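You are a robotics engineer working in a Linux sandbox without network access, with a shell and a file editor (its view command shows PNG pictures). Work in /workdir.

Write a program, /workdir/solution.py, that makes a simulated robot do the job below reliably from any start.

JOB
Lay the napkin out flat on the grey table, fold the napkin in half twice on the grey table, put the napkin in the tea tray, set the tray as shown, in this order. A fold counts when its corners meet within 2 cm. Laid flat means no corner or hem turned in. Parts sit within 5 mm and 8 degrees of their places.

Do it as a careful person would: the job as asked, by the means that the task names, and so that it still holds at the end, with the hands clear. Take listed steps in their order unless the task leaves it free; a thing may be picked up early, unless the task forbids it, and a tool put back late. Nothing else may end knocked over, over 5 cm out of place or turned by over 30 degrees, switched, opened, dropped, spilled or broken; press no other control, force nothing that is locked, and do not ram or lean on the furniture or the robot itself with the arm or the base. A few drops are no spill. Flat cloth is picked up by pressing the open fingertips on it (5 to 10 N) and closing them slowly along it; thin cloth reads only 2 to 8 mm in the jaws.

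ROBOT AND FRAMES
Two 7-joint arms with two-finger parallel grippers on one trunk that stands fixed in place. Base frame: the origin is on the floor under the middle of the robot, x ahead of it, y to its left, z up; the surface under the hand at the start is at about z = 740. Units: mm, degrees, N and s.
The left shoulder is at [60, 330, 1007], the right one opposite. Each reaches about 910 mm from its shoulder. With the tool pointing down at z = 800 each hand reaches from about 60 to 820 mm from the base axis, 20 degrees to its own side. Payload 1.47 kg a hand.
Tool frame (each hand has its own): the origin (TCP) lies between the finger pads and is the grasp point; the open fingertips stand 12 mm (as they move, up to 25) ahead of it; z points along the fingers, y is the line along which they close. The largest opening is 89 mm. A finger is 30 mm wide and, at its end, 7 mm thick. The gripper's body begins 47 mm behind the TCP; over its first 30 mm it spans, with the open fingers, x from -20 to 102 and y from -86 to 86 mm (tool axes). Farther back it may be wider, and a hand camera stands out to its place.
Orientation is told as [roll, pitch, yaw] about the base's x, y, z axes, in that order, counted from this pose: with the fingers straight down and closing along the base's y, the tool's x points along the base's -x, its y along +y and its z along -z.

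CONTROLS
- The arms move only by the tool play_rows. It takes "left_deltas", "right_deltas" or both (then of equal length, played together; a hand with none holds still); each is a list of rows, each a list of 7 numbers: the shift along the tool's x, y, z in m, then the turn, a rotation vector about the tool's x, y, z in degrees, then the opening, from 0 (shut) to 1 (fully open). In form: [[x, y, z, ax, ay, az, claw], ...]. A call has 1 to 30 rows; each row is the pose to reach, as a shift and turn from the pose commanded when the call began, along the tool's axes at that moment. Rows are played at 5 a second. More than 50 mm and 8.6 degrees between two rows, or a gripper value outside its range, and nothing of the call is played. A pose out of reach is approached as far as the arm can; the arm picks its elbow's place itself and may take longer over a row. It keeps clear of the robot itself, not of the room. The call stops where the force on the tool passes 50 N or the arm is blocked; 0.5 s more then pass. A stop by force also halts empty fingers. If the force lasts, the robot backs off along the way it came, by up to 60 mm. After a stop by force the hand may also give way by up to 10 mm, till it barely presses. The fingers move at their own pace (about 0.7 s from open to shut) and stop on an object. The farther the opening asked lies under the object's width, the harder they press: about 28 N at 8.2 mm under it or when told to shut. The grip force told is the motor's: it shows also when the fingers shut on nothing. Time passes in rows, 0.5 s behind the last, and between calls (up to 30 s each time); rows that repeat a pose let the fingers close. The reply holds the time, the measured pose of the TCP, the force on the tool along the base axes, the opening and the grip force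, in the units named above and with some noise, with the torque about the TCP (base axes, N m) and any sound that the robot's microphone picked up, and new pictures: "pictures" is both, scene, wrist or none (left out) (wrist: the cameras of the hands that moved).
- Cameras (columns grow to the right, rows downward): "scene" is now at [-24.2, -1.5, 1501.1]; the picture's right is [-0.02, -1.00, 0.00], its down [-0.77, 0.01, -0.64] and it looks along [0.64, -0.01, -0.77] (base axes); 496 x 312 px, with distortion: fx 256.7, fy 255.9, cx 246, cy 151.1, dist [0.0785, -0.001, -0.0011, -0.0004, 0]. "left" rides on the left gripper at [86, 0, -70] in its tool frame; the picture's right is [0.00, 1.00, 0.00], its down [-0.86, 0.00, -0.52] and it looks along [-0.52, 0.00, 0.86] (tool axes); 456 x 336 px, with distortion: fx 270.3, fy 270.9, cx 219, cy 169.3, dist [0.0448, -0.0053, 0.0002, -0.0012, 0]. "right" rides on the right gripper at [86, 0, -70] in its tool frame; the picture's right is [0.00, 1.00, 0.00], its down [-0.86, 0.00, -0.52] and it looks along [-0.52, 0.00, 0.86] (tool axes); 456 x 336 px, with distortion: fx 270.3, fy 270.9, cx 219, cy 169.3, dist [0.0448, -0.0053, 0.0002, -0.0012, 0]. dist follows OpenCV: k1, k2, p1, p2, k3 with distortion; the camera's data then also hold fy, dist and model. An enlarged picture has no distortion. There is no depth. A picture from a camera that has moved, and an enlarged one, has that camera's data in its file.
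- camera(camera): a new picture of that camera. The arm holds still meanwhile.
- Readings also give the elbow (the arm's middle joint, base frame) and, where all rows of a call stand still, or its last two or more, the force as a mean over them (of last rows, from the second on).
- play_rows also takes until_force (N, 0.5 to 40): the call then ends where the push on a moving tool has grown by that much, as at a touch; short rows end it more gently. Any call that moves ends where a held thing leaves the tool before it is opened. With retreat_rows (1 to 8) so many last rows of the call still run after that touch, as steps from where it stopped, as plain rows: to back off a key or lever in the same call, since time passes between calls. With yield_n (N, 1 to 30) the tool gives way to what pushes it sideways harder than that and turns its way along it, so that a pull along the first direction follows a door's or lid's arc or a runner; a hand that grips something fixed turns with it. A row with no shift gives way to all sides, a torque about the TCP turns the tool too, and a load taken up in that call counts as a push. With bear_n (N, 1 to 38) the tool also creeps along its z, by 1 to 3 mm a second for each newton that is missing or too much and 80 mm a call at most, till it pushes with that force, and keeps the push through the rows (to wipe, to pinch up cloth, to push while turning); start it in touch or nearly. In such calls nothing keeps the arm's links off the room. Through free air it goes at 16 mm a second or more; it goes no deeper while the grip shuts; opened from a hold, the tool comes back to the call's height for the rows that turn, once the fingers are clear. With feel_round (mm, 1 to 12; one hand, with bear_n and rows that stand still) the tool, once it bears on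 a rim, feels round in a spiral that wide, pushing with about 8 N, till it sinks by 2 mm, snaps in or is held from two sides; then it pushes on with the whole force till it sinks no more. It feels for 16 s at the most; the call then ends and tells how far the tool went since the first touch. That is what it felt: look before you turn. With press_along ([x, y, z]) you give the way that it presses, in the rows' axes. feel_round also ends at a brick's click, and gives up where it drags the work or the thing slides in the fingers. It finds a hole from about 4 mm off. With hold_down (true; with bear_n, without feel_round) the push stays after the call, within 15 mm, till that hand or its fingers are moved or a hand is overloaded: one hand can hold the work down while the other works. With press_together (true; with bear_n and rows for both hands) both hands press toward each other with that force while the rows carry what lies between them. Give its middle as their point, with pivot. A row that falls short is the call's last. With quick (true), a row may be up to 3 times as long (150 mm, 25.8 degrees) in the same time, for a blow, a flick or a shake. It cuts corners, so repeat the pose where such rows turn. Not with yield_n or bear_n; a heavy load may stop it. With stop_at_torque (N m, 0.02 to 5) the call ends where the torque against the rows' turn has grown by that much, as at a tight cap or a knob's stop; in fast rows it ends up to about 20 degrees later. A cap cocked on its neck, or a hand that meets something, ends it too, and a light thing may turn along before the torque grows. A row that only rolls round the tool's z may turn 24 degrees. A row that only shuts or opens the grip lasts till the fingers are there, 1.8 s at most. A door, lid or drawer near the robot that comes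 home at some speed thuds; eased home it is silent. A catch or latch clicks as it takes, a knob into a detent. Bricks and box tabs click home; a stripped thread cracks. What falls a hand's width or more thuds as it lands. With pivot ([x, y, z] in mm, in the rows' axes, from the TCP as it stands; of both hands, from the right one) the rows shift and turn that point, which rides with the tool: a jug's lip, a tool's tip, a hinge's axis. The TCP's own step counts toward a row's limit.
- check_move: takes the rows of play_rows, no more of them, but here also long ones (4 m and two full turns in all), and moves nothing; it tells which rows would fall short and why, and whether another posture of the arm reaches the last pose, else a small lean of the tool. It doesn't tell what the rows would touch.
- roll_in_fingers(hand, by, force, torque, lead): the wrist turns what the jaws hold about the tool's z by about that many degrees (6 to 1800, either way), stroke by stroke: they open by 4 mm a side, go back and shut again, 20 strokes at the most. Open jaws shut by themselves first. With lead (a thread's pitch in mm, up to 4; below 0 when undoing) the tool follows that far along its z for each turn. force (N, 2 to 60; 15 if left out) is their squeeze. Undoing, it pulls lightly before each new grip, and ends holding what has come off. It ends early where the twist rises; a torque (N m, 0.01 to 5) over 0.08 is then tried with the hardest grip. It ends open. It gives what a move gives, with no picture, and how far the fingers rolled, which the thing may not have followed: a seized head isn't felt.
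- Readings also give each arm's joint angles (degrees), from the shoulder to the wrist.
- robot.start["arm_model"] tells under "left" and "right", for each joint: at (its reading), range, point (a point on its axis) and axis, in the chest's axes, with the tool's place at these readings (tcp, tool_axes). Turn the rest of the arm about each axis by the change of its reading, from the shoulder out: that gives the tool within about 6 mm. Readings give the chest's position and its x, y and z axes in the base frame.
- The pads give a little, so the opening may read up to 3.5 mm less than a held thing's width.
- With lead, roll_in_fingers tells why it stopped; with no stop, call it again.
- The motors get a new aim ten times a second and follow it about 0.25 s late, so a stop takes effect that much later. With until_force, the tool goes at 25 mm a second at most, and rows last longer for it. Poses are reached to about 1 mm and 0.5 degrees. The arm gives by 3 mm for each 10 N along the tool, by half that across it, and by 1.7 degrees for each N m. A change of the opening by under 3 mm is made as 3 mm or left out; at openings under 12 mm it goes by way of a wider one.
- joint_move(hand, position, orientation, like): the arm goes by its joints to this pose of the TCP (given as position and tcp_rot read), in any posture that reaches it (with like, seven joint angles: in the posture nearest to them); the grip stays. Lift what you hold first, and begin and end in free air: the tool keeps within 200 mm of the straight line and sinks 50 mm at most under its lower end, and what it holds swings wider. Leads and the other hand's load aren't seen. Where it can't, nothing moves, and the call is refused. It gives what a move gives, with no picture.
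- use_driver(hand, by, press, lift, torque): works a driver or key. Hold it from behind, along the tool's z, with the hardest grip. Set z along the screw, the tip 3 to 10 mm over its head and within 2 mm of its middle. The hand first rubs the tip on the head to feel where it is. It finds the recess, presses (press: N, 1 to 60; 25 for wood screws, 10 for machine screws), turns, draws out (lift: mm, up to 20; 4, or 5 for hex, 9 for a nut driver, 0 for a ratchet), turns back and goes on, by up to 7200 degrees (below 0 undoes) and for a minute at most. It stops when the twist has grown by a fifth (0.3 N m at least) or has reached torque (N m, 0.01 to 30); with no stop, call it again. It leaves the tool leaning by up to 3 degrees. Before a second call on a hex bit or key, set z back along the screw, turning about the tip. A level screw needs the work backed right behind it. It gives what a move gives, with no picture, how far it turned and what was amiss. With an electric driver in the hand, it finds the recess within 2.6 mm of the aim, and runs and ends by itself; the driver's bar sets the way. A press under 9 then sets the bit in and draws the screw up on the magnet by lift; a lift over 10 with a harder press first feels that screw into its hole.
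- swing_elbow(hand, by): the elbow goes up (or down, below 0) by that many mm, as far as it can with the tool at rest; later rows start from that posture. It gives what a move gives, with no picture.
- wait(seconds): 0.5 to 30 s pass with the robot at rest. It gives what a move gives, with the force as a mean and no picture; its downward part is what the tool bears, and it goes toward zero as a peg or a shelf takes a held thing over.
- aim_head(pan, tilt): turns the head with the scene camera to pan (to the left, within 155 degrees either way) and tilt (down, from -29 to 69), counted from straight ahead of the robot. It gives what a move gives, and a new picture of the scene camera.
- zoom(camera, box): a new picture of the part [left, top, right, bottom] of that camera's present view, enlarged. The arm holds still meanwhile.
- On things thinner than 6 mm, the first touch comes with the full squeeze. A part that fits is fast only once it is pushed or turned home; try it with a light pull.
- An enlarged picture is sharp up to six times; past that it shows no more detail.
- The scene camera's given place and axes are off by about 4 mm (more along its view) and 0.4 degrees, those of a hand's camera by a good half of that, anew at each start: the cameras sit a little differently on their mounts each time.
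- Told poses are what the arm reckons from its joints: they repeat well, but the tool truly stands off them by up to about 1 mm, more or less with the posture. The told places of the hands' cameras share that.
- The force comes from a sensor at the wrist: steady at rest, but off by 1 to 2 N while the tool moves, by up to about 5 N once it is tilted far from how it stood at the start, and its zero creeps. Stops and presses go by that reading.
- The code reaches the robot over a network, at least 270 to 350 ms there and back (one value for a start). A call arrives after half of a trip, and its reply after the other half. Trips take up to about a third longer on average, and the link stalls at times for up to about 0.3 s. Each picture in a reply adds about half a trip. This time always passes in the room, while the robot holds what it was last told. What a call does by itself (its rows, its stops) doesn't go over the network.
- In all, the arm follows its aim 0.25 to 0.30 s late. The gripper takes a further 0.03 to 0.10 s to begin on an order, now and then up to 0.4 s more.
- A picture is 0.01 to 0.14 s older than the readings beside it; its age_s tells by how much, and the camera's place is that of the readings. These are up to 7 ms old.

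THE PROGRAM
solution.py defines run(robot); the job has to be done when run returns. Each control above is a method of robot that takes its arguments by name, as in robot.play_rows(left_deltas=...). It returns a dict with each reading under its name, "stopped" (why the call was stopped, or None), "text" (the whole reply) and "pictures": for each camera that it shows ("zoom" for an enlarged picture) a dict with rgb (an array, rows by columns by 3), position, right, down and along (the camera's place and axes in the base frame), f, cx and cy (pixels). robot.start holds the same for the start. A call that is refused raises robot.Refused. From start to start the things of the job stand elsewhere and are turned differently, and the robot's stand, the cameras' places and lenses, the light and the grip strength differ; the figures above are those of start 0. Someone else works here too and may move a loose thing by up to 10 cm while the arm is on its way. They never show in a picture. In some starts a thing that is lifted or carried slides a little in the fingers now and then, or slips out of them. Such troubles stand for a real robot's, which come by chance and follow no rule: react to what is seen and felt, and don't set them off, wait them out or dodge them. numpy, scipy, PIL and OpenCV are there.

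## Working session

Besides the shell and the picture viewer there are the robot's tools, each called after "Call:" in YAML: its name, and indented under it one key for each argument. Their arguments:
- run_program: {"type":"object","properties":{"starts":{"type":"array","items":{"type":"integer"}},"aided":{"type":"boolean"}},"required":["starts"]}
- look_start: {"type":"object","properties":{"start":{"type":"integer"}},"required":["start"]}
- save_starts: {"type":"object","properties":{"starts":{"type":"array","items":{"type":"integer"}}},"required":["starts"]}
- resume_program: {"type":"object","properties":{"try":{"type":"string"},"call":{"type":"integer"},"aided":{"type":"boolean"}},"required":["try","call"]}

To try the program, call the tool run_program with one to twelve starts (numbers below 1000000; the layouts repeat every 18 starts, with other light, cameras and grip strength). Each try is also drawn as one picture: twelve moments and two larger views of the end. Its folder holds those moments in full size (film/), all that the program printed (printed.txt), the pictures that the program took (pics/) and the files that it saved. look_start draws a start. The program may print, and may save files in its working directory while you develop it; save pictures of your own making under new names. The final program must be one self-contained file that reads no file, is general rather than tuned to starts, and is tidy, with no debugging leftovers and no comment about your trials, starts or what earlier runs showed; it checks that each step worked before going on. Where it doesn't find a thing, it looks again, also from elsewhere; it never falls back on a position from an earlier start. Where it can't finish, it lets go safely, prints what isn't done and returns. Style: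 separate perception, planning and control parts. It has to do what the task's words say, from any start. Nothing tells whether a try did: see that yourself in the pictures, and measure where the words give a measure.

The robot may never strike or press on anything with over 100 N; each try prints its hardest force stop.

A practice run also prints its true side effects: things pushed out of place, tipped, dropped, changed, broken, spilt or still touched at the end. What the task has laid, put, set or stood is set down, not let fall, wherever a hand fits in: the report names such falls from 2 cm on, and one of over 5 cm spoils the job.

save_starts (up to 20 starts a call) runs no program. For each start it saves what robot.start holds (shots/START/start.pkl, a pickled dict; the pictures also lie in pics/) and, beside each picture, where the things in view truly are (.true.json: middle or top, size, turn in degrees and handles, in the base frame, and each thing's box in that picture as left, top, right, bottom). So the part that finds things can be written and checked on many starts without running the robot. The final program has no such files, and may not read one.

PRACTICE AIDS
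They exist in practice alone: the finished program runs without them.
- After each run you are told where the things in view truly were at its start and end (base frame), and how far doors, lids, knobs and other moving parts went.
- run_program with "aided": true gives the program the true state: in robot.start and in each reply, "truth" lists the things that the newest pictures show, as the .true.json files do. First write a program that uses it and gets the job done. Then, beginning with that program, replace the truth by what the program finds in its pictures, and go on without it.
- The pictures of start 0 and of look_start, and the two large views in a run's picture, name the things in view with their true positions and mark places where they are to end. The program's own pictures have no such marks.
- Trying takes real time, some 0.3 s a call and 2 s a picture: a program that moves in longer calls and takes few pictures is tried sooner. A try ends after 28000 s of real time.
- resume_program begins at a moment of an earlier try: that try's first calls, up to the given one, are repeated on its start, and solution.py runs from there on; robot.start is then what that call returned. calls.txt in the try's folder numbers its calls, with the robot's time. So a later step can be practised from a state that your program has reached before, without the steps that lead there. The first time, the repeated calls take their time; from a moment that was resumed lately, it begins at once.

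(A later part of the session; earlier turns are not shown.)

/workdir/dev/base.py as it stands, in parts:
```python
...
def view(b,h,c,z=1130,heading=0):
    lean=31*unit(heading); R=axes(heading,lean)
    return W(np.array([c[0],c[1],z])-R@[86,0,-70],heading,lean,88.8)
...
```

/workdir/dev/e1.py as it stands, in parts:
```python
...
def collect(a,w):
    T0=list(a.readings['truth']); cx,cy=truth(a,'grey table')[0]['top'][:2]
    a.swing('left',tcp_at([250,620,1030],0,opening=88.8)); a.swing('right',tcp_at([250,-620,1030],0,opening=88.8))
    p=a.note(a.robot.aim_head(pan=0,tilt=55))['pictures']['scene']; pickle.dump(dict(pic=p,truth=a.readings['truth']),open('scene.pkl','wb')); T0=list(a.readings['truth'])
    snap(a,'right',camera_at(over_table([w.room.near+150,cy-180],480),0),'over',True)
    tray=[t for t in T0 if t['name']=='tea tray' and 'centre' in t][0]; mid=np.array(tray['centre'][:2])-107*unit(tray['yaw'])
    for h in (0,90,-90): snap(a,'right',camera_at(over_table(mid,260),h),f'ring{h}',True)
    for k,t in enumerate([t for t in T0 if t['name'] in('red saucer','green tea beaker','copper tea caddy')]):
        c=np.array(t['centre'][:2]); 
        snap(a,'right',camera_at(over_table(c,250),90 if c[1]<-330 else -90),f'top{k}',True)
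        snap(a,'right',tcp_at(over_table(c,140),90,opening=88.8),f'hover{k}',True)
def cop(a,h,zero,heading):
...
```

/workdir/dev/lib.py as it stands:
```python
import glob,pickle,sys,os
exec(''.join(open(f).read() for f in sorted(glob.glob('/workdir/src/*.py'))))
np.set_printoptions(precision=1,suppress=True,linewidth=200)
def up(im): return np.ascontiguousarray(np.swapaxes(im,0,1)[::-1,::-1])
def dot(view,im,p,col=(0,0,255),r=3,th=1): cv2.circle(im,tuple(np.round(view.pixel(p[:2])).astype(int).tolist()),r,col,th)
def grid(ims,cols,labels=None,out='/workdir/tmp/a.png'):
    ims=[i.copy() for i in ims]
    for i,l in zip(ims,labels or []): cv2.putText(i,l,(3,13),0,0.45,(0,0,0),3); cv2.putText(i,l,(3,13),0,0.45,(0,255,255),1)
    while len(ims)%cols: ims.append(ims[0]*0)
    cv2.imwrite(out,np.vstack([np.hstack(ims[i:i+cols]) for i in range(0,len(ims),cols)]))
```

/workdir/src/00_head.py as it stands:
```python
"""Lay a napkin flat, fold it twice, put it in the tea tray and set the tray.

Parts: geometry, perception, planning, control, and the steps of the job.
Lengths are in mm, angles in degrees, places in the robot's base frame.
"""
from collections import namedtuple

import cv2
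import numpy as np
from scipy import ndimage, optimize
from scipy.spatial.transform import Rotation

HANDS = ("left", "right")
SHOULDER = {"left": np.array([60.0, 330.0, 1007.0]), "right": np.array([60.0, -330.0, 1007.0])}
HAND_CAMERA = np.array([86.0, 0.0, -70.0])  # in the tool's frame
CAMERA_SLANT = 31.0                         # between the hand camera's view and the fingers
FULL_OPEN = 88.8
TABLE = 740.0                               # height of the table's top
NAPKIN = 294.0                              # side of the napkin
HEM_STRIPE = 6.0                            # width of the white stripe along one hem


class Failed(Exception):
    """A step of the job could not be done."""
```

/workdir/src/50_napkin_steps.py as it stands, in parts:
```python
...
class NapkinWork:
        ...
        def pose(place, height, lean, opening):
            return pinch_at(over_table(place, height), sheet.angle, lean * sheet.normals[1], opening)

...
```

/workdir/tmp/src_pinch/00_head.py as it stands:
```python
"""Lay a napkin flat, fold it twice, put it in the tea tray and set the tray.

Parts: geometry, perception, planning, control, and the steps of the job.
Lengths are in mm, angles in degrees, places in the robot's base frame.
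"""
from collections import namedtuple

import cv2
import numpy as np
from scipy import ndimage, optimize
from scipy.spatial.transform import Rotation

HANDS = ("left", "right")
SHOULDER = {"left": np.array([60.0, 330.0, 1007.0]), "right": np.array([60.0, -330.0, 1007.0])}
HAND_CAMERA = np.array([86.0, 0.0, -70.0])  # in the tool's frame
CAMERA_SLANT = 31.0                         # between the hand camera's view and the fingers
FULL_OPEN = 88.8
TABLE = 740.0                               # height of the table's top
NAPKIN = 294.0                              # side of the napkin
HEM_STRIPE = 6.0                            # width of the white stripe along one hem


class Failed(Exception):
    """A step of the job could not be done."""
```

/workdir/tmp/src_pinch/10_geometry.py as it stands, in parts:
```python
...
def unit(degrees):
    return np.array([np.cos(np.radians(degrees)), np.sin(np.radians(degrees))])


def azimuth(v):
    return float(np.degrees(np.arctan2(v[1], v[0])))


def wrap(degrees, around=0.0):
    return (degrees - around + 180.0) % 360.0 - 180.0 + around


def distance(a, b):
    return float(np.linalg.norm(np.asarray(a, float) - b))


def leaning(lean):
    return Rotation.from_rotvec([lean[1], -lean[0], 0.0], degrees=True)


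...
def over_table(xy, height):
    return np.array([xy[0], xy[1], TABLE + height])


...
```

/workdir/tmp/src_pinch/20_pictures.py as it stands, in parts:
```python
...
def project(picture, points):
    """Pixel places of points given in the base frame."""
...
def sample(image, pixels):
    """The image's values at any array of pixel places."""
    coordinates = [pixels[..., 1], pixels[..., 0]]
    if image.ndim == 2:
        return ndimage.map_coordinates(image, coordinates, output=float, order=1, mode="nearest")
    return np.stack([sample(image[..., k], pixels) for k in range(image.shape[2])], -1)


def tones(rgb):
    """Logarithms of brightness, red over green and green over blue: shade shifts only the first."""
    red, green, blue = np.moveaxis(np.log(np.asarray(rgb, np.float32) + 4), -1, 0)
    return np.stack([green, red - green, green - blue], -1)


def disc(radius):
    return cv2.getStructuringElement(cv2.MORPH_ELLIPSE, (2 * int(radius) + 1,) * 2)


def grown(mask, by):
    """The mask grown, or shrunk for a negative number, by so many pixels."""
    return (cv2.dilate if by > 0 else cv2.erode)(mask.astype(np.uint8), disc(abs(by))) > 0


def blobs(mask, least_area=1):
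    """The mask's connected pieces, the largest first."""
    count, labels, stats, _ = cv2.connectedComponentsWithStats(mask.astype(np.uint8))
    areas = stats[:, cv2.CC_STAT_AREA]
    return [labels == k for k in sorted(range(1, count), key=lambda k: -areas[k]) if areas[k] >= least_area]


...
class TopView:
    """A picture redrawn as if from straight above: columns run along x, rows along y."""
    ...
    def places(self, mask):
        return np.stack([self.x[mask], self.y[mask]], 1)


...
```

View /workdir/tmp/a.png

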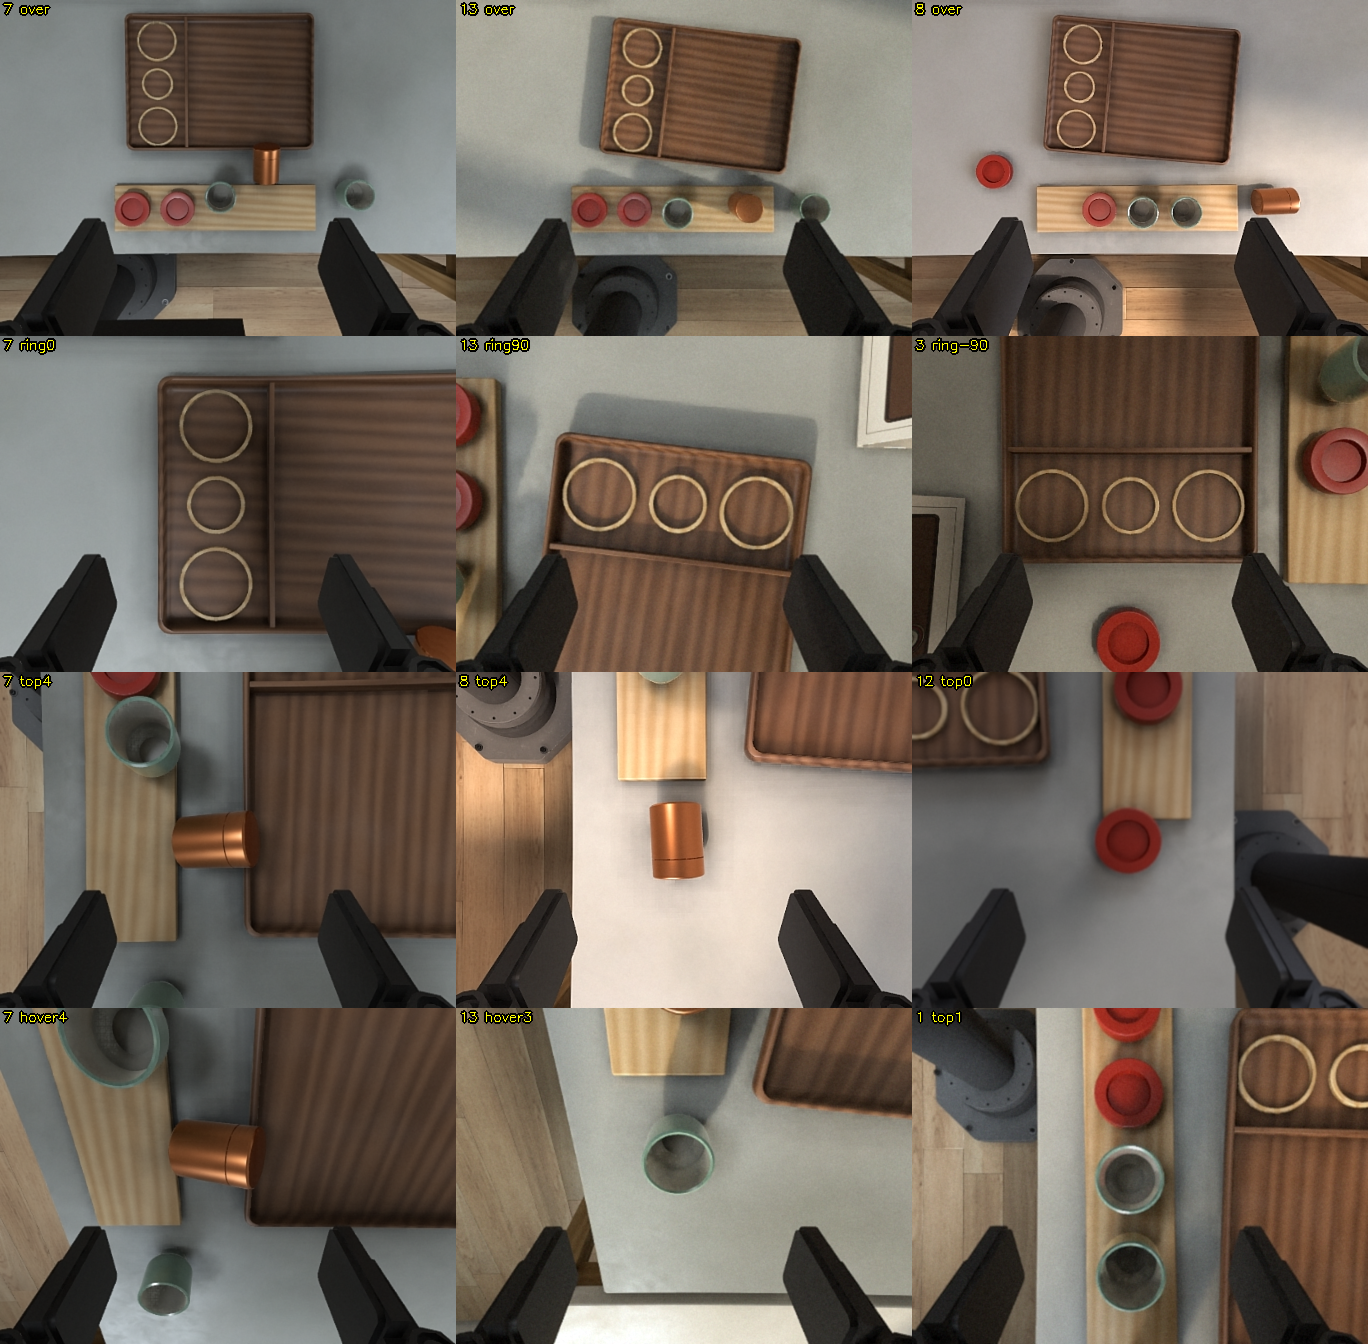

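Call:
save_starts:
  starts: [18,19,20,21,22,23,24,25,26,27,28,29,30,31,32,33,34,35]

```text
shots/18: start.pkl, pics/000_scene.true.json, pics/000_right.true.json, pics/000_left.true.json
shots/19: start.pkl, pics/000_scene.true.json, pics/000_right.true.json, pics/000_left.true.json
shots/20: start.pkl, pics/000_scene.true.json, pics/000_right.true.json, pics/000_left.true.json
shots/21: start.pkl, pics/000_scene.true.json, pics/000_right.true.json, pics/000_left.true.json
shots/22: start.pkl, pics/000_scene.true.json, pics/000_right.true.json, pics/000_left.true.json
shots/23: start.pkl, pics/000_scene.true.json, pics/000_right.true.json, pics/000_left.true.json
shots/24: start.pkl, pics/000_scene.true.json, pics/000_right.true.json, pics/000_left.true.json
shots/25: start.pkl, pics/000_scene.true.json, pics/000_right.true.json, pics/000_left.true.json
shots/26: start.pkl, pics/000_scene.true.json, pics/000_right.true.json, pics/000_left.true.json
shots/27: start.pkl, pics/000_scene.true.json, pics/000_right.true.json, pics/000_left.true.json
shots/28: start.pkl, pics/000_scene.true.json, pics/000_right.true.json, pics/000_left.true.json
shots/29: start.pkl, pics/000_scene.true.json, pics/000_right.true.json, pics/000_left.true.json
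shots/30: start.pkl, pics/000_scene.true.json, pics/000_right.true.json, pics/000_left.true.json
shots/31: start.pkl, pics/000_scene.true.json, pics/000_right.true.json, pics/000_left.true.json
shots/32: start.pkl, pics/000_scene.true.json, pics/000_right.true.json, pics/000_left.true.json
shots/33: start.pkl, pics/000_scene.true.json, pics/000_right.true.json, pics/000_left.true.json
shots/34: start.pkl, pics/000_scene.true.json, pics/000_right.true.json, pics/000_left.true.json
shots/35: start.pkl, pics/000_scene.true.json, pics/000_right.true.json, pics/000_left.true.json
```

Call:
save_starts:
  starts: [36,37,38,39,40,41,42,43,44,45,46,47,48,49,50,51,52,53]

```text
shots/36: start.pkl, pics/000_scene.true.json, pics/000_right.true.json, pics/000_left.true.json
shots/37: start.pkl, pics/000_scene.true.json, pics/000_right.true.json, pics/000_left.true.json
shots/38: start.pkl, pics/000_scene.true.json, pics/000_right.true.json, pics/000_left.true.json
shots/39: start.pkl, pics/000_scene.true.json, pics/000_right.true.json, pics/000_left.true.json
shots/40: start.pkl, pics/000_scene.true.json, pics/000_right.true.json, pics/000_left.true.json
shots/41: start.pkl, pics/000_scene.true.json, pics/000_right.true.json, pics/000_left.true.json
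shots/42: start.pkl, pics/000_scene.true.json, pics/000_right.true.json, pics/000_left.true.json
shots/43: start.pkl, pics/000_scene.true.json, pics/000_right.true.json, pics/000_left.true.json
shots/44: start.pkl, pics/000_scene.true.json, pics/000_right.true.json, pics/000_left.true.json
shots/45: start.pkl, pics/000_scene.true.json, pics/000_right.true.json, pics/000_left.true.json
shots/46: start.pkl, pics/000_scene.true.json, pics/000_right.true.json, pics/000_left.true.json
shots/47: start.pkl, pics/000_scene.true.json, pics/000_right.true.json, pics/000_left.true.json
shots/48: start.pkl, pics/000_scene.true.json, pics/000_right.true.json, pics/000_left.true.json
shots/49: start.pkl, pics/000_scene.true.json, pics/000_right.true.json, pics/000_left.true.json
shots/50: start.pkl, pics/000_scene.true.json, pics/000_right.true.json, pics/000_left.true.json
shots/51: start.pkl, pics/000_scene.true.json, pics/000_right.true.json, pics/000_left.true.json
shots/52: start.pkl, pics/000_scene.true.json, pics/000_right.true.json, pics/000_left.true.json
shots/53: start.pkl, pics/000_scene.true.json, pics/000_right.true.json, pics/000_left.true.json
```

```bash
cd /workdir && python3 - <<'E'
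import json,glob
for l in range(18):
    out=[]
    for s in (l,l+18,l+36):
        d=json.load(open(f'shots/{s}/pics/000_scene.true.json')); d=d if isinstance(d,list) else d.get('things',d)
        cx,cy=[t for t in d if t['name']=='grey table'][0]['top'][:2]
        o=[]
        for t in d:
            if t['name'] in('red saucer','green tea beaker','copper tea caddy') and (t['tilt']>0 or t['foot_top_z'][0]<748): o.append(f"{t['name'].split()[-1][0]}({t['centre'][0]-cx+340:.0f},{t['centre'][1]-cy:.0f})t{t['tilt']}")
        out.append(' '.join(o))
    print(l,' | '.join(out))
E
```

```text
0  |  | 
1 c(96,-360)t14 | c(96,-360)t14 | c(96,-360)t14
2 s(97,3)t20 b(91,-407)t0 | s(97,3)t20 b(91,-407)t0 | s(97,3)t20 b(91,-407)t0
3 s(270,53)t0 c(126,-390)t0 | s(270,53)t0 c(126,-390)t0 | s(270,53)t0 c(126,-390)t0
4  |  | 
5 s(92,92)t0 c(100,-401)t0 | s(92,92)t0 c(100,-401)t0 | s(92,92)t0 c(100,-401)t0
6 c(85,-404)t0 | c(85,-404)t0 | c(85,-404)t0
7 b(107,-404)t0 c(159,-260)t66 | b(107,-404)t0 c(159,-260)t66 | b(107,-404)t0 c(159,-260)t66
8 s(146,58)t0 c(97,-418)t90 | s(146,58)t0 c(97,-418)t90 | s(146,58)t0 c(97,-418)t90
9 c(131,-401)t0 | c(131,-401)t0 | c(131,-401)t0
10 s(97,21)t11 c(120,-397)t0 | s(97,21)t11 c(120,-397)t0 | s(97,21)t11 c(120,-397)t0
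11 s(164,55)t0 | s(164,55)t0 | s(164,55)t0
12 s(99,19)t12 c(110,-402)t90 | s(99,19)t12 c(111,-402)t90 | s(99,19)t12 c(111,-402)t90
13 b(89,-398)t0 | b(89,-398)t0 | b(89,-398)t0
14 s(92,91)t0 c(83,-406)t0 | s(92,91)t0 c(83,-406)t0 | s(92,91)t0 c(83,-406)t0
15 s(96,19)t13 b(106,-403)t0 | s(96,19)t13 b(106,-403)t0 | s(96,19)t13 b(106,-403)t0
16 s(152,75)t0 c(109,-406)t90 | s(152,75)t0 c(109,-406)t90 | s(152,75)t0 c(108,-406)t90
17 s(88,12)t14 c(107,-404)t90 | s(88,12)t14 c(106,-404)t90 | s(88,12)t14 c(107,-404)t90
```

```bash
cd /workdir && cat > tmp/t2.py <<'E'
exec(open('/workdir/dev/lib.py').read())
ims=[];L=[]
def add(s,n,name,i=0,half=55):
    D=pickle.load(open(f'/workdir/runs/035_start{s}/{n}.pkl','rb')); p=D['pic']
    T=[t for t in D['truth'] if t['name']==name]; 
    t=T[i] if i is not None else min(T,key=lambda t:distance(t['centre'][:2],D['pose'][:2]))
    u=project(p,np.array(t['centre'])); sc=p['f']/((np.array(t['centre'])-p['position'])@p['along'])
    im=cv2.getRectSubPix(np.ascontiguousarray(p['rgb']),(int(2*half*sc),)*2,tuple(u.astype(float))); ims.append(cv2.resize(im,(220,220),interpolation=cv2.INTER_CUBIC)[:,:,::-1]); L.append(f'{s} {n} t{t["tilt"]}')
C='copper tea caddy';B='green tea beaker';S='red saucer'
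for s in (0,1,7,8,12,16): add(s,'top4',C)
for s in (0,1,7,8,12,17): add(s,'hover4',C)
for s in (2,3,10,13,15,17): add(s,'top3',B,None)
for s in (2,3,10): add(s,'hover3',B,None)
for s in (2,15,17): add(s,'hover0',S,None)
grid(ims,6,L)
E
python3 tmp/t2.py
```

```text
(no output)
```

View /workdir/tmp/a.png

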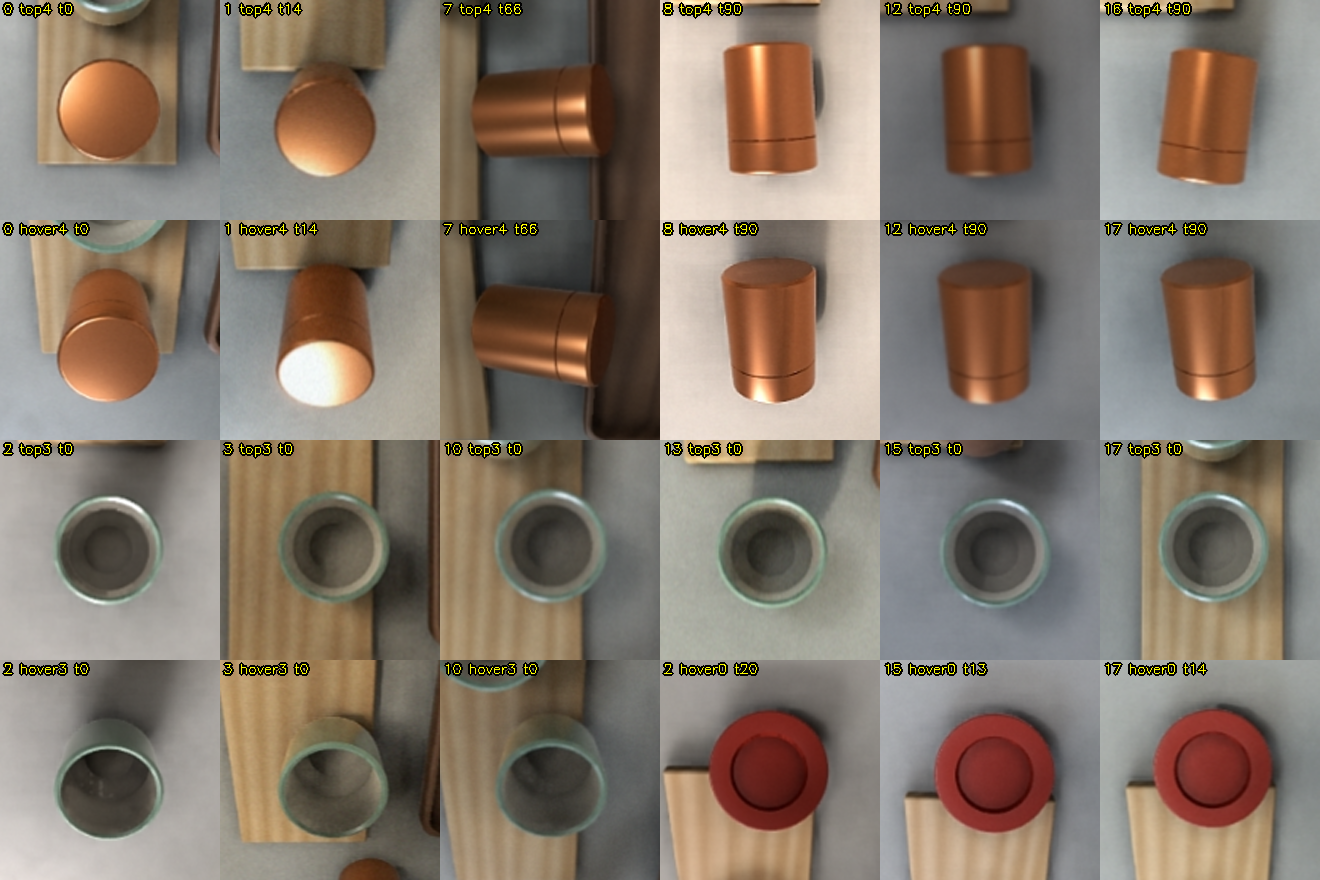

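```bash
cd /workdir && cat > tmp/t2.py <<'E'
exec(open('/workdir/dev/lib.py').read())
np.set_printoptions(precision=2)
ims=[];L=[]
for s in (0,1,2,3,7,8,10,12,13,15,16,17):
    D=pickle.load(open(f'/workdir/runs/035_start{s}/over.pkl','rb')); p=D['pic']; T=tones(p['rgb'])
    def g(n): return [t for t in D['truth'] if t['name']==n and 'centre' in t][0]
    def med(c,r,z,ring=False):
        a=np.linspace(0,6.28,40); rr=r if ring else r*np.sqrt(np.linspace(0,1,40))[np.random.permutation(40)]
        return np.median(sample(T,project(p,np.c_[c[0]+rr*np.cos(a),c[1]+rr*np.sin(a),np.full(40,z)])),0)
    tb=np.median(T[:200].reshape(-1,3),0); tr=g('tea tray'); b=g('green tea beaker'); c=g('copper tea caddy'); sa=g('red saucer')
    mid=np.array(tr['centre'][:2])-107*unit(tr['yaw'])
    f=lambda x:' '.join(f'{int(round(100*v)):4d}' for v in x)
    print(f'{s:2d} tab',f(tb),'|tray',f(med(tr['centre'],60,745)-tb),'|board',f(med(np.array(g('cup board')['centre'])+[-33,0,0],4,749)-tb),'|cad',f(med(c['centre'],15,c['centre'][2]+20)-tb),'|sau',f(med(sa['centre'],25,760)-tb),'|rim',f(med(b['centre'],23,b['centre'][2]+25,True)-tb),'|ring',f(med(mid,25,745,True)-tb))
    if s in (0,7,8,13):
        X=T-tb; ims+=[cv2.cvtColor(np.clip(128+X[...,1]*k,0,255).astype(np.uint8)[:270],cv2.COLOR_GRAY2BGR) for k in (130,900)]+[cv2.cvtColor(np.clip(60+X[...,2]*200,0,255).astype(np.uint8)[:270],cv2.COLOR_GRAY2BGR)]
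grid(ims,3)
E
python3 tmp/t2.py
```

```text
 0 tab  493   -1    2 |tray  -56   29   19 |board   -9   -4    9 |cad  -43   50   44 |sau  -84   94   11 |rim  -15   -4    9 |ring  -24   20   22
 1 tab  504    5   12 |tray  -62   33   24 |board  -12   -3    4 |cad   42    3   11 |sau -103  105    6 |rim  -21  -10    1 |ring    8   14   18
 2 tab  505    3    4 |tray  -64   31   22 |board    7    3   14 |cad  -54   52   47 |sau -136  118   21 |rim   -6   -1    8 |ring  -20   19   23
 3 tab  469    5   13 |tray  -48   29   19 |board   34    3   12 |cad  -62   51   50 |sau -107  119   22 |rim   17   -4    9 |ring  -44   26   25
 7 tab  484   -4    1 |tray  -71   30   20 |board   10   17   24 |cad  -33   50   46 |sau  -66   81    4 |rim  -26   -2   11 |ring  -56   25   26
 8 tab  502    6    5 |tray  -64   29   19 |board    1   -2   11 |cad  -54   49   42 |sau -118  115   17 |rim   -8   -6    8 |ring    7   13   17
10 tab  492    1    4 |tray  -70   29   19 |board   -3    6   11 |cad  -44   48   41 |sau -118  116   19 |rim  -22    0   10 |ring  -56   27   21
12 tab  484    1    2 |tray  -67   29   20 |board    7    3   12 |cad  -51   51   44 |sau -117  119   20 |rim   -6   -2    9 |ring  -34   21   23
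13 tab  504    1    8 |tray  -70   33   24 |board  -27   -8    7 |cad  -73   47   44 |sau -105   85    1 |rim  -46   -5    9 |ring   -6   17   21
15 tab  491   -1   -1 |tray  -63   30   18 |board   18   16   21 |cad  -47   51   45 |sau -116  115   17 |rim   -5   -4   10 |ring   14   16   18
16 tab  510   -1    4 |tray  -69   30   21 |board  -16   -2    9 |cad  -50   50   45 |sau -118  117   21 |rim  -31   -2    9 |ring    7   15   19
17 tab  497   -3    2 |tray  -68   30   20 |board    8   10   16 |cad  -53   51   43 |sau -122  113   17 |rim  -13   -4    9 |ring  -11   19   22
```

View /workdir/tmp/a.png

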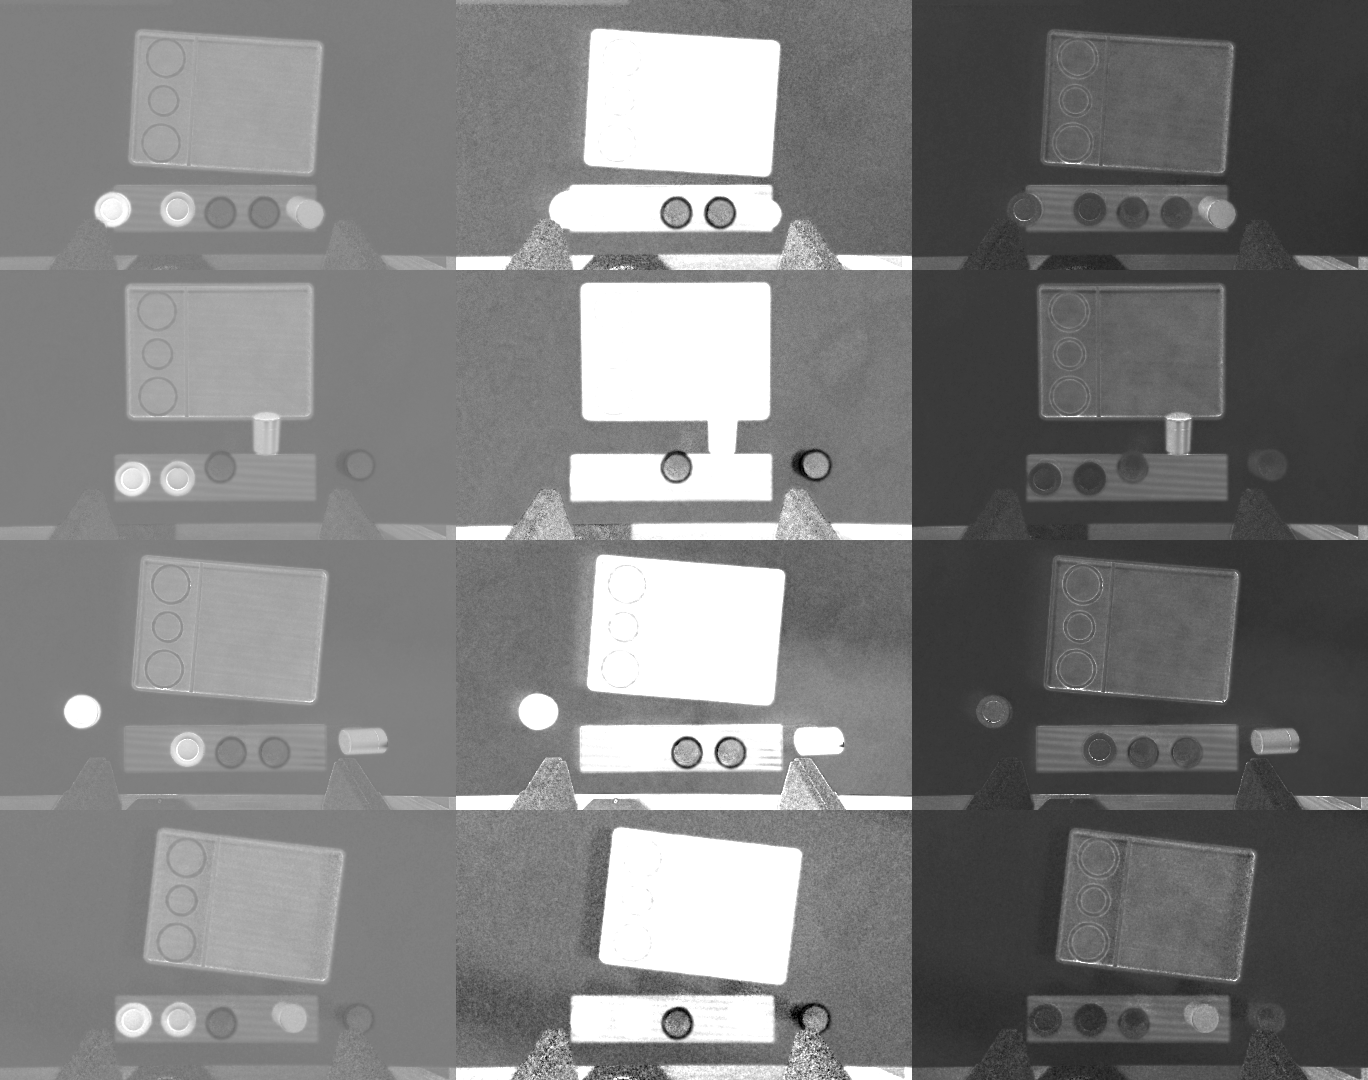

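```bash
cd /workdir && cat > src/24_tea_set.py <<'E'
# ----------------------------------------------------------------------------
# Perception: the tea set
#
# Colours are given relative to the table's grey.
# ----------------------------------------------------------------------------

def ramp(values, low, high):
    return np.clip((values - low) / (high - low), 0, 1).astype(np.float32)


def redness(colours):
    return ramp(colours[..., 1] - colours[..., 2], 0.2, 0.55)


def copperness(colours):
    return ramp(np.minimum(colours[..., 1] - 0.05, colours[..., 2]), 0.26, 0.40) * (1 - redness(colours))


def red_outline(view, grey):
    slopes = np.gradient(cv2.GaussianBlur(redness(view.tones - grey), (0, 0), 1.0 / view.scale), view.scale)
    return ramp(np.hypot(*slopes), 0, 0.25)


def green_lines(view, grey):
    return ramp(grey[1] - view.tones[..., 1], 0.02, 0.10)


def brass_lines(view, grey):
    light = view.tones[..., 0]
    return ramp(light - cv2.morphologyEx(light, cv2.MORPH_OPEN, disc(4 / view.scale)), 0.08, 0.3)


def circle_match(view, lines, radius):
    """For each place, how much of the circle around it runs along the lines."""
    steps = np.arange(-radius - 4, radius + 4.01, view.scale)
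    steps = np.r_[-steps[steps > 0][::-1], steps[steps > 0]]
    kernel = np.exp(-0.5 * (np.hypot(*np.meshgrid(steps, steps)) - radius) ** 2)
    return cv2.filter2D(lines * view.seen, -1, kernel / kernel.sum())
E
cat > tmp/t2.py <<'E'
exec(open('/workdir/dev/lib.py').read())
np.set_printoptions(precision=2)
def match(view,lines,radius):
    n=int((radius+4)/view.scale); st=np.arange(-n,n+1)*view.scale
    k=np.exp(-0.5*(np.hypot(*np.meshgrid(st,st))-radius)**2); return cv2.filter2D(lines*view.seen,-1,k/k.sum())
def best(p,c,z,f,Rs,grey,half=50):
    v=TopView(p,c,half,0.25,z); l=f(v,grey); o=[]
    for R in Rs:
        m=match(v,l,R); m[np.hypot(v.x-c[0],v.y-c[1])>12]=0; i=np.unravel_index(m.argmax(),m.shape); o.append((m.max(),R,np.array([v.x[i],v.y[i]])))
    return max(o,key=lambda t:t[0])
for s in (0,1,2,3,7,8,10,12,13,15,16,17):
    ld=lambda n:pickle.load(open(f'/workdir/runs/035_start{s}/{n}.pkl','rb'))
    D=ld('over'); grey=np.median(tones(D['pic']['rgb'])[:200].reshape(-1,3),0)
    tr=[t for t in D['truth'] if t['name']=='tea tray' and 'centre' in t][0]; mid=np.array(tr['centre'][:2])-107*unit(tr['yaw']); row=unit(tr['yaw']+90)
    out=f'{s:2d}'
    for h in (0,90,-90):
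        try: p=ld(f'ring{h}')['pic']
        except: continue
        B=[best(p,mid+k*72*row,745,brass_lines,np.arange(30,35,.5) if k else np.arange(23,28,.5),grey) for k in (-1,0,1)]
        c=np.mean([b[2] for b in B],0)-mid
        out+=f' | {c[0]:4.1f} {c[1]:4.1f} sp {distance(B[0][2],B[2][2])/2:.1f} R{B[0][1]},{B[1][1]} q{min(b[0] for b in B):.2f}'
    print(out)
E
python3 tmp/t2.py
```

```text
 0 | -2.4  1.4 sp 74.6 R32.5,25.5 q0.96 | -2.4  1.2 sp 74.6 R32.5,25.5 q0.96
 1 | -0.8  1.3 sp 74.4 R32.5,25.5 q0.98 | -2.4 -0.5 sp 74.4 R32.5,25.5 q0.98 |  1.2  0.0 sp 74.3 R32.5,25.5 q0.98
 2 |  1.2  0.5 sp 73.9 R32.5,25.5 q0.97 | -1.0  0.8 sp 74.0 R32.5,25.5 q0.97 |  0.8 -1.4 sp 73.9 R32.5,25.5 q0.97
 3 |  1.6  2.1 sp 73.9 R32.5,25.5 q0.97 |  1.4  2.6 sp 73.9 R32.5,25.5 q0.96 |  1.1  2.0 sp 73.9 R32.5,25.5 q0.96
 7 | -1.6  2.0 sp 74.1 R32.5,25.5 q0.97 | -2.3 -0.2 sp 74.1 R32.5,25.5 q0.96 |  0.2  1.4 sp 74.0 R32.5,25.5 q0.97
 8 | -1.6  0.6 sp 74.1 R32.5,25.5 q0.97 | -0.1  0.8 sp 74.0 R32.5,25.5 q0.97
10 |  2.6  2.7 sp 74.9 R32.5,25.5 q0.98 |  0.2  3.2 sp 74.9 R33.0,25.5 q0.98 |  2.2  0.6 sp 74.9 R32.5,25.5 q0.98
12 |  1.3  3.1 sp 73.6 R32.0,25.5 q0.98 | -1.9  0.7 sp 73.6 R32.0,25.0 q0.98 |  3.7 -0.4 sp 73.6 R32.0,25.0 q0.98
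13 | -2.2 -2.2 sp 74.5 R32.5,25.5 q0.98 |  0.8 -0.3 sp 74.4 R32.5,25.5 q0.98
15 | -1.0 -0.8 sp 74.3 R32.5,25.5 q0.97 |  0.8  0.1 sp 74.3 R32.5,25.5 q0.97 | -1.5  1.2 sp 74.3 R32.5,25.5 q0.97
16 | -1.2 -0.4 sp 74.2 R32.5,25.5 q0.98 |  0.8 -3.4 sp 74.2 R32.5,25.5 q0.97 |  1.7  1.0 sp 74.3 R32.5,25.5 q0.97
17 |  0.9 -1.3 sp 73.2 R32.0,25.0 q0.97 |  1.8  2.7 sp 73.1 R32.0,25.0 q0.97 | -3.0 -0.5 sp 73.2 R32.0,25.0 q0.97
```

```bash
cd /workdir && cat > src/24_tea_set.py <<'E'
# ----------------------------------------------------------------------------
# Perception: the tea set
#
# Colours are taken relative to the table's grey, which removes the camera's cast.
# ----------------------------------------------------------------------------

def ramp(values, low, high):
    return np.clip((values - low) / (high - low), 0, 1).astype(np.float32)


def redness(colours):
    return ramp(colours[..., 1] - colours[..., 2], 0.2, 0.55)


def is_copper(colours):
    return (colours[..., 1] > 0.36) & (colours[..., 2] > 0.31) & (colours[..., 1] - colours[..., 2] < 0.3)


def red_edges(colours, scale):
    return ramp(np.hypot(*np.gradient(cv2.GaussianBlur(redness(colours), (0, 0), 1.0 / scale), scale)), 0, 0.22)


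def green_lines(colours, scale):
    return ramp(-colours[..., 1], 0.0, 0.08)


def brass_lines(colours, scale):
    return ramp(cv2.morphologyEx(colours[..., 0].astype(np.float32), cv2.MORPH_TOPHAT, disc(4 / scale)), 0.08, 0.3)


# A round thing, the circle by which it is found, and the usual height of that circle over the table.
Kind = namedtuple("Kind", "name radius height level lines")
SAUCER = Kind("saucer", 28.8, 13.5, 17.0, red_edges)
BEAKER = Kind("beaker", 23.3, 50.0, 57.0, green_lines)
CADDY = Kind("caddy", 22.0, 60.0, 65.0, None)
WIDE_RING = Kind("wide ring", 32.4, 0.0, TRAY_FLOOR, brass_lines)
SMALL_RING = Kind("small ring", 25.4, 0.0, TRAY_FLOOR, brass_lines)


def table_grey(picture, near):
    """The table's colour in a picture that shows more bare table than anything else."""
    view = TopView(picture, picture["position"], 350, 3.0, fingers=True)
    return np.median(view.tones[view.seen & (view.x > near + 5)], axis=0)


def find_circles(picture, grey, kind, around, reach, least=0.5):
    """The centres of the things of that kind within reach of a place, the nearest first."""
    scale = 0.4 if reach < 80 else 1.0
    view = TopView(picture, around, reach + kind.radius + 5, scale, TABLE + kind.level)
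    half = int((kind.radius + 4) / scale)
    steps = np.arange(-half, half + 1) * scale
    kernel = np.exp(-0.5 * (np.hypot(*np.meshgrid(steps, steps)) - kind.radius) ** 2)
    match = cv2.filter2D(kind.lines(view.tones - grey, scale) * view.seen, -1, kernel / kernel.sum())
    match[np.hypot(view.x - around[0], view.y - around[1]) > reach] = 0
    centres = []
    while match.max() > least:
        top = match >= 0.97 * match.max()
        best = view.place(np.unravel_index(match.argmax(), match.shape)[::-1])
        away = np.hypot(view.x - best[0], view.y - best[1])
        centres.append(view.places(top & (away < 3)).mean(0))
        match[away < 1.6 * kind.radius] = 0
    return sorted(centres, key=lambda centre: distance(centre, around))


def find_copper(picture, grey, near):
    """The middle of the largest copper thing on the table, in a list of one or none."""
    view = TopView(picture, picture["position"], 450, 1.5, TABLE + 35, fingers=True)
    mask = is_copper(view.tones - grey) & view.seen & (view.x > near + 25)
    return [view.places(piece).mean(0) for piece in blobs(grown(grown(mask, -2), 3), 150)[:1]]


class Tray(namedtuple("Tray", "centre row")):
    """The tray's middle, and the direction of the row of rings: the rings lie to the left of it."""

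    def place(self, along, leftward):
        return self.centre + along * unit(self.row) + leftward * unit(self.row + 90)

    def ring(self, k):
        return self.place(74.0 * k, 107.0)

    @property
    def bed(self):
        """The middle of the napkin's compartment."""
        return self.place(0, -50.0)


def find_tray(picture, grey, near):
    """The tray in a picture that shows all of it, or None."""
    view = TopView(picture, picture["position"], 450, 1.5, TABLE + 15, fingers=True)
    colours = view.tones - grey
    wood = (colours[..., 1] > 0.22) & (colours[..., 1] < 0.42) & (colours[..., 0] < -0.25) & (view.x > near + 10)
    for piece in blobs(grown(grown(wood & view.seen, -2), 2), 10000)[:1]:
        whole = grown(grown(ndimage.binary_fill_holes(grown(piece, 3)), -23), 20)
        centre, size, angle = cv2.minAreaRect(view.places(whole).astype(np.float32))
        if np.allclose(sorted(size), TRAY_SIZE, atol=14):
            row = angle + 90 * (size[0] > size[1])
            trays = [Tray(np.array(centre), wrap(row + turn)) for turn in (0, 180)]
            return max(trays, key=lambda t: sum(len(find_circles(picture, grey, kind, t.ring(k), 12, 0.4))
                                                for k, kind in ((-1, WIDE_RING), (0, SMALL_RING), (1, WIDE_RING))))
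    return None


def cylinder_points(centre, axis, heights, angles, towards=(1.0, 0.1, 0.01)):
    """Points on the caddy's wall; the angles count round its axis from the given direction."""
    side = np.cross(axis, towards)
    side /= np.linalg.norm(side)
    rim = CADDY.radius * unit(np.asarray(angles)).T @ [np.cross(side, axis), side]
    return centre + np.multiply.outer(heights, axis)[:, None] + rim


def copper_outline(picture, grey, around):
    """Pixels on the outline of the copper patch nearest to a point, or None."""
    mask = grown(grown(is_copper(tones(picture["rgb"]) - grey), -1), 1)
    rows, columns = np.indices(mask.shape)
    column, row = project(picture, around)
    pieces = blobs(mask & (np.hypot(columns - column, rows - row) < 95), 250)
    if not pieces:
        return None
    return max(cv2.findContours(pieces[0].astype(np.uint8), cv2.RETR_EXTERNAL, cv2.CHAIN_APPROX_NONE)[0], key=len)[::2, 0]


def find_caddy(pictures, grey, around):
    """The caddy's middle and its axis, pointing to the lid, from pictures taken at different places. Or None."""
    middle = over_table(around, 32)
    outlines = [copper_outline(picture, grey, middle) for picture in pictures]
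    if any(outline is None for outline in outlines):
        return None
    directions = unit(np.arange(0, 360, 2.0))

    def misses(pose):
        rims = cylinder_points(pose[:3], leaning(pose[3:]).apply([0, 0, 1]), [-29.3, 29.3], np.arange(0, 360, 8.0))
        return np.concatenate([(outline @ directions - (project(picture, rims.reshape(-1, 3)) @ directions).max(0)).max(1) + 0.5
                               for picture, outline in zip(pictures, outlines)])

    fit = min((optimize.least_squares(misses, [*middle, *lean], loss="cauchy", x_scale=[1, 1, 1, 2, 2], max_nfev=40)
               for lean in [(3, 2)] + [80 * unit(turn) for turn in (0, 60, 120)]), key=lambda fit: fit.cost)
    if np.mean(abs(fit.fun) < 1.5) < 0.5:
        return None
    centre, axis = fit.x[:3], leaning(fit.x[3:]).apply([0, 0, 1])
    if abs(axis[2]) > 0.7:
        return centre, axis * np.sign(axis[2])
    return centre, max((axis, -axis), key=lambda way: sum(groove_depth(p, centre, way) for p in pictures))


def groove_depth(picture, centre, axis):
    """How dark a line runs round the caddy where the lid's edge would be if the axis pointed to the lid."""
    wall = cylinder_points(centre, axis, np.arange(6, 24, 0.5), np.arange(-45, 46, 3.0), picture["position"] - centre)
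    light = sample(tones(picture["rgb"])[..., 0], project(picture, wall)).mean(1)
    return (np.minimum(light[:-10], light[10:]) - light[5:-5]).max()
E
sed -i 's/^HEM_STRIPE.*/&\nTRAY_SIZE = (230.0, 320.0)\nTRAY_FLOOR = 5.0                            # over the table/' src/00_head.py
cat > tmp/t2.py <<'E'
exec(open('/workdir/dev/lib.py').read())
import time
for s in (0,1,2,3,7,8,10,12,13,15,16,17):
    ld=lambda n:pickle.load(open(f'/workdir/runs/035_start{s}/{n}.pkl','rb'))
    D=ld('over'); p=D['pic']; T=D['truth']; near=[t for t in T if t['name']=='grey table'][0]['top'][0]-339.5; grey=table_grey(p,near)
    tr=[t for t in T if t['name']=='tea tray' and 'centre' in t][0]; t=find_tray(p,grey,near)
    out=f'{s:2d} tray '+('None' if t is None else f"{t.centre-tr['centre'][:2]} {wrap(t.row-tr['yaw']-90):.1f}")
    P=[t for t in ld('scene')['truth'] if t['name'] in('red saucer','green tea beaker','copper tea caddy')]
    for nm,F in (('saucer',find_circles(p,grey,SAUCER,p['position'][:2],400)),('beaker',find_circles(p,grey,BEAKER,p['position'][:2],400)),('caddy',find_copper(p,grey,near))):
        out+=f' {nm[0]}'+str([round(min(distance(f,t['centre'][:2]) for t in T if nm in t['name'])) for f in F])
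    out+='\n    '
    for k,t in enumerate(P):
        try: q=ld(f'top{k}')['pic']
        except: continue
        c=np.array(t['centre'][:2]); 
        if 'caddy' in t['name']:
            t0=time.time(); r=find_caddy([q,ld(f'hover{k}')['pic']],grey,c+[6,-5])
            out+='None' if r is None else f" C{r[0]-t['centre']} tilt {np.degrees(np.arccos(r[1][2])):.0f}/{t['tilt']} az {azimuth(r[1]):.0f} gr {[round(groove_depth(q,r[0],r[1]*g),2) for g in (1,-1)]} {time.time()-t0:.1f}s".replace('np.float64','')
        else:
            F=find_circles(q,grey,SAUCER if 'saucer' in t['name'] else BEAKER,c+[6,-5],40); out+=f' {t["name"].split()[-1][0]}{F[0]-c if F else None}'
    print(out)
E
python3 tmp/t2.py
```

```text
 0 tray [-0.5  1. ] 0.1 s[2, 3] b[2, 1] c[12]
     s[-0.6  0.8] b[-1.1  0.1] s[-0.6  0.4] b[-0.8 -0.1] C[-0.8 -0.7 -3.1] tilt 2/0 az 68 gr [(0.0), (-0.0)] 0.1s
 1 tray [0.5 0.6] -0.0 s[2, 3] b[77, 41, 70, 41, 43, 0, 79, 1, 43, 115, 45, 156, 87, 152, 80, 92, 186, 123, 120, 209, 189, 233, 192, 159, 225, 155, 154, 227, 256, 185, 177, 188, 257, 189, 246, 201, 284, 199, 217, 276, 216, 262, 298, 313, 239, 324, 243, 259, 349, 279, 281] c[17]
     s[ 1.3 -0.2] b[-2.1 -1.5] s[ 1.8 -0.9] b[-1.7 -1.5]None
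 2 tray [1.1 1.9] -0.4 s[1, 1] b[6] c[14]
     s[ 1.1 -2.3] b[-0.2  0.4] s[ 1.3 -2. ] b[-0.7 -0.1] C[-0.1 -1.  -5.2] tilt 3/0 az 83 gr [(-0.06), (0.0)] 0.1s
 3 tray [3.2 3. ] -0.4 s[4, 1] b[3, 3, 125] c[2]
     s[1.  1.3] b[0.9 1.3] s[1.1 1.2] b[2.1 1.2]None
 7 tray [-1.2  2.8] 0.0 s[3, 3] b[6] c[3]
     s[0.2 0.1] b[-1.5 -0.7] s[-1.8 -1.2] b[-1.9 -1.2] C[-2.  -2.1 -2.4] tilt 65/66 az 5 gr [(0.33), (-0.0)] 0.1s
 8 tray [-0.6 -0.1] -0.0 s[1, 3] b[1, 2, 255] c[8]
     b[-1.1  1. ] s[-1.8  1.1] b[0.4 0.4] C[  0.3  -0.6 -17. ] tilt 74/90 az -87 gr [(0.26), (0.0)] 0.2s
10 tray [5.1 3.6] -0.6 s[5, 5] b[5] c[4]
     s[2.1 0.4] b[0.9 1.8] s[0.6 2.3] b[1. 2.] C[ 1.4 -4.8 -3.5] tilt 17/0 az 96 gr [(0.01), (-0.0)] 0.1s
12 tray [0.7 3. ] -0.2 s[3, 1] b[4] c[9]
     s[ 3.8 -0.7] b[ 3.9 -1.3] s[ 4.  -1.2] b[-1.1 -0.4] C[ -2.   -1.9 -23.1] tilt 76/90 az -89 gr [(0.16), (-0.0)] 0.1s
13 tray [-1.8 -2.6] 0.3 s[4, 3] b[3, 89, 120, 144, 2, 257, 301] c[8]
     s[-3.4  0.4] b[-3.3  0.3] s[-3.4  0.5] b[ 0.6 -1. ] C[-0.6 -1.3 -6.4] tilt 6/0 az 135 gr [(-0.0), (-0.0)] 0.1s
15 tray [ 0.3 -1.2] 0.1 s[1, 2] b[3] c[8]
     s[-0.6  0.5] b[-0.  -0.1] s[-0.1  0.1] b[ 2.5 -1.5] C[ 3.2 -2.4 -3.6] tilt 3/0 az 100 gr [(-0.01), (-0.0)] 0.1s
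16 tray [-0.9 -1.2] -0.6 s[2, 5] b[3] c[7]
     s[1.8 0.5] b[ 0.1 -3.6] s[1.1 0.8] b[-0.  -3.7] C[ -1.3  -4.7 -11. ] tilt 75/90 az -99 gr [(0.15), (0.0)] 0.1s
17 tray [ 0.9 -1. ] -0.3 s[3, 4] b[] c[8]
     s[-3.4 -0.9] b[-3.6 -0.8] s[-3.4 -1. ] b[1.6 1.5] C[  0.7   0.4 -19.4] tilt 74/90 az -86 gr [(0.22), (0.0)] 0.2s
```

```bash
cd /workdir && cat > tmp/t3.py <<'E'
exec(open('/workdir/dev/lib.py').read())
ims=[];L=[]
for n in ('top4','hover4'):
  for s in (1,3,7,8,10,12,13):
    ld=lambda n:pickle.load(open(f'/workdir/runs/035_start{s}/{n}.pkl','rb'))
    D=ld('over'); near=[t for t in D['truth'] if t['name']=='grey table'][0]['top'][0]-339.5; grey=table_grey(D['pic'],near)
    t=[t for t in D['truth'] if 'caddy' in t['name']][0]; p=ld(n)['pic']; c=np.array(t['centre'])
    if n=='top4': print(s,grey*100,np.median(tones(D['pic']['rgb'])[:200].reshape(-1,3),0)*100)
    im=p['rgb'][:,:,::-1].copy(); o=copper_outline(p,grey,c)
    if o is not None:
        for q in o: im[q[1],q[0]]=(255,255,0)
    u=project(p,c); ims.append(cv2.resize(cv2.getRectSubPix(im,(130,130),tuple(np.round(u).astype(float)+.5)),(195,195),interpolation=cv2.INTER_CUBIC)); L.append(f'{s} {n}')
grid(ims,7,L)
E
python3 tmp/t3.py
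```

```text
1 [503.9   5.4  11.9] [504.3   5.4  12.1]
3 [469.7   5.   13. ] [469.1   5.3  13.2]
7 [483.6  -4.    1.1] [483.6  -4.    0.9]
8 [502.1   6.3   5.8] [502.4   5.5   4.9]
10 [491.3   0.7   4. ] [492.    0.7   4. ]
12 [483.6   1.3   1.8] [484.4   1.4   1.5]
13 [497.    1.1   8.4] [504.3   1.2   8.4]
```

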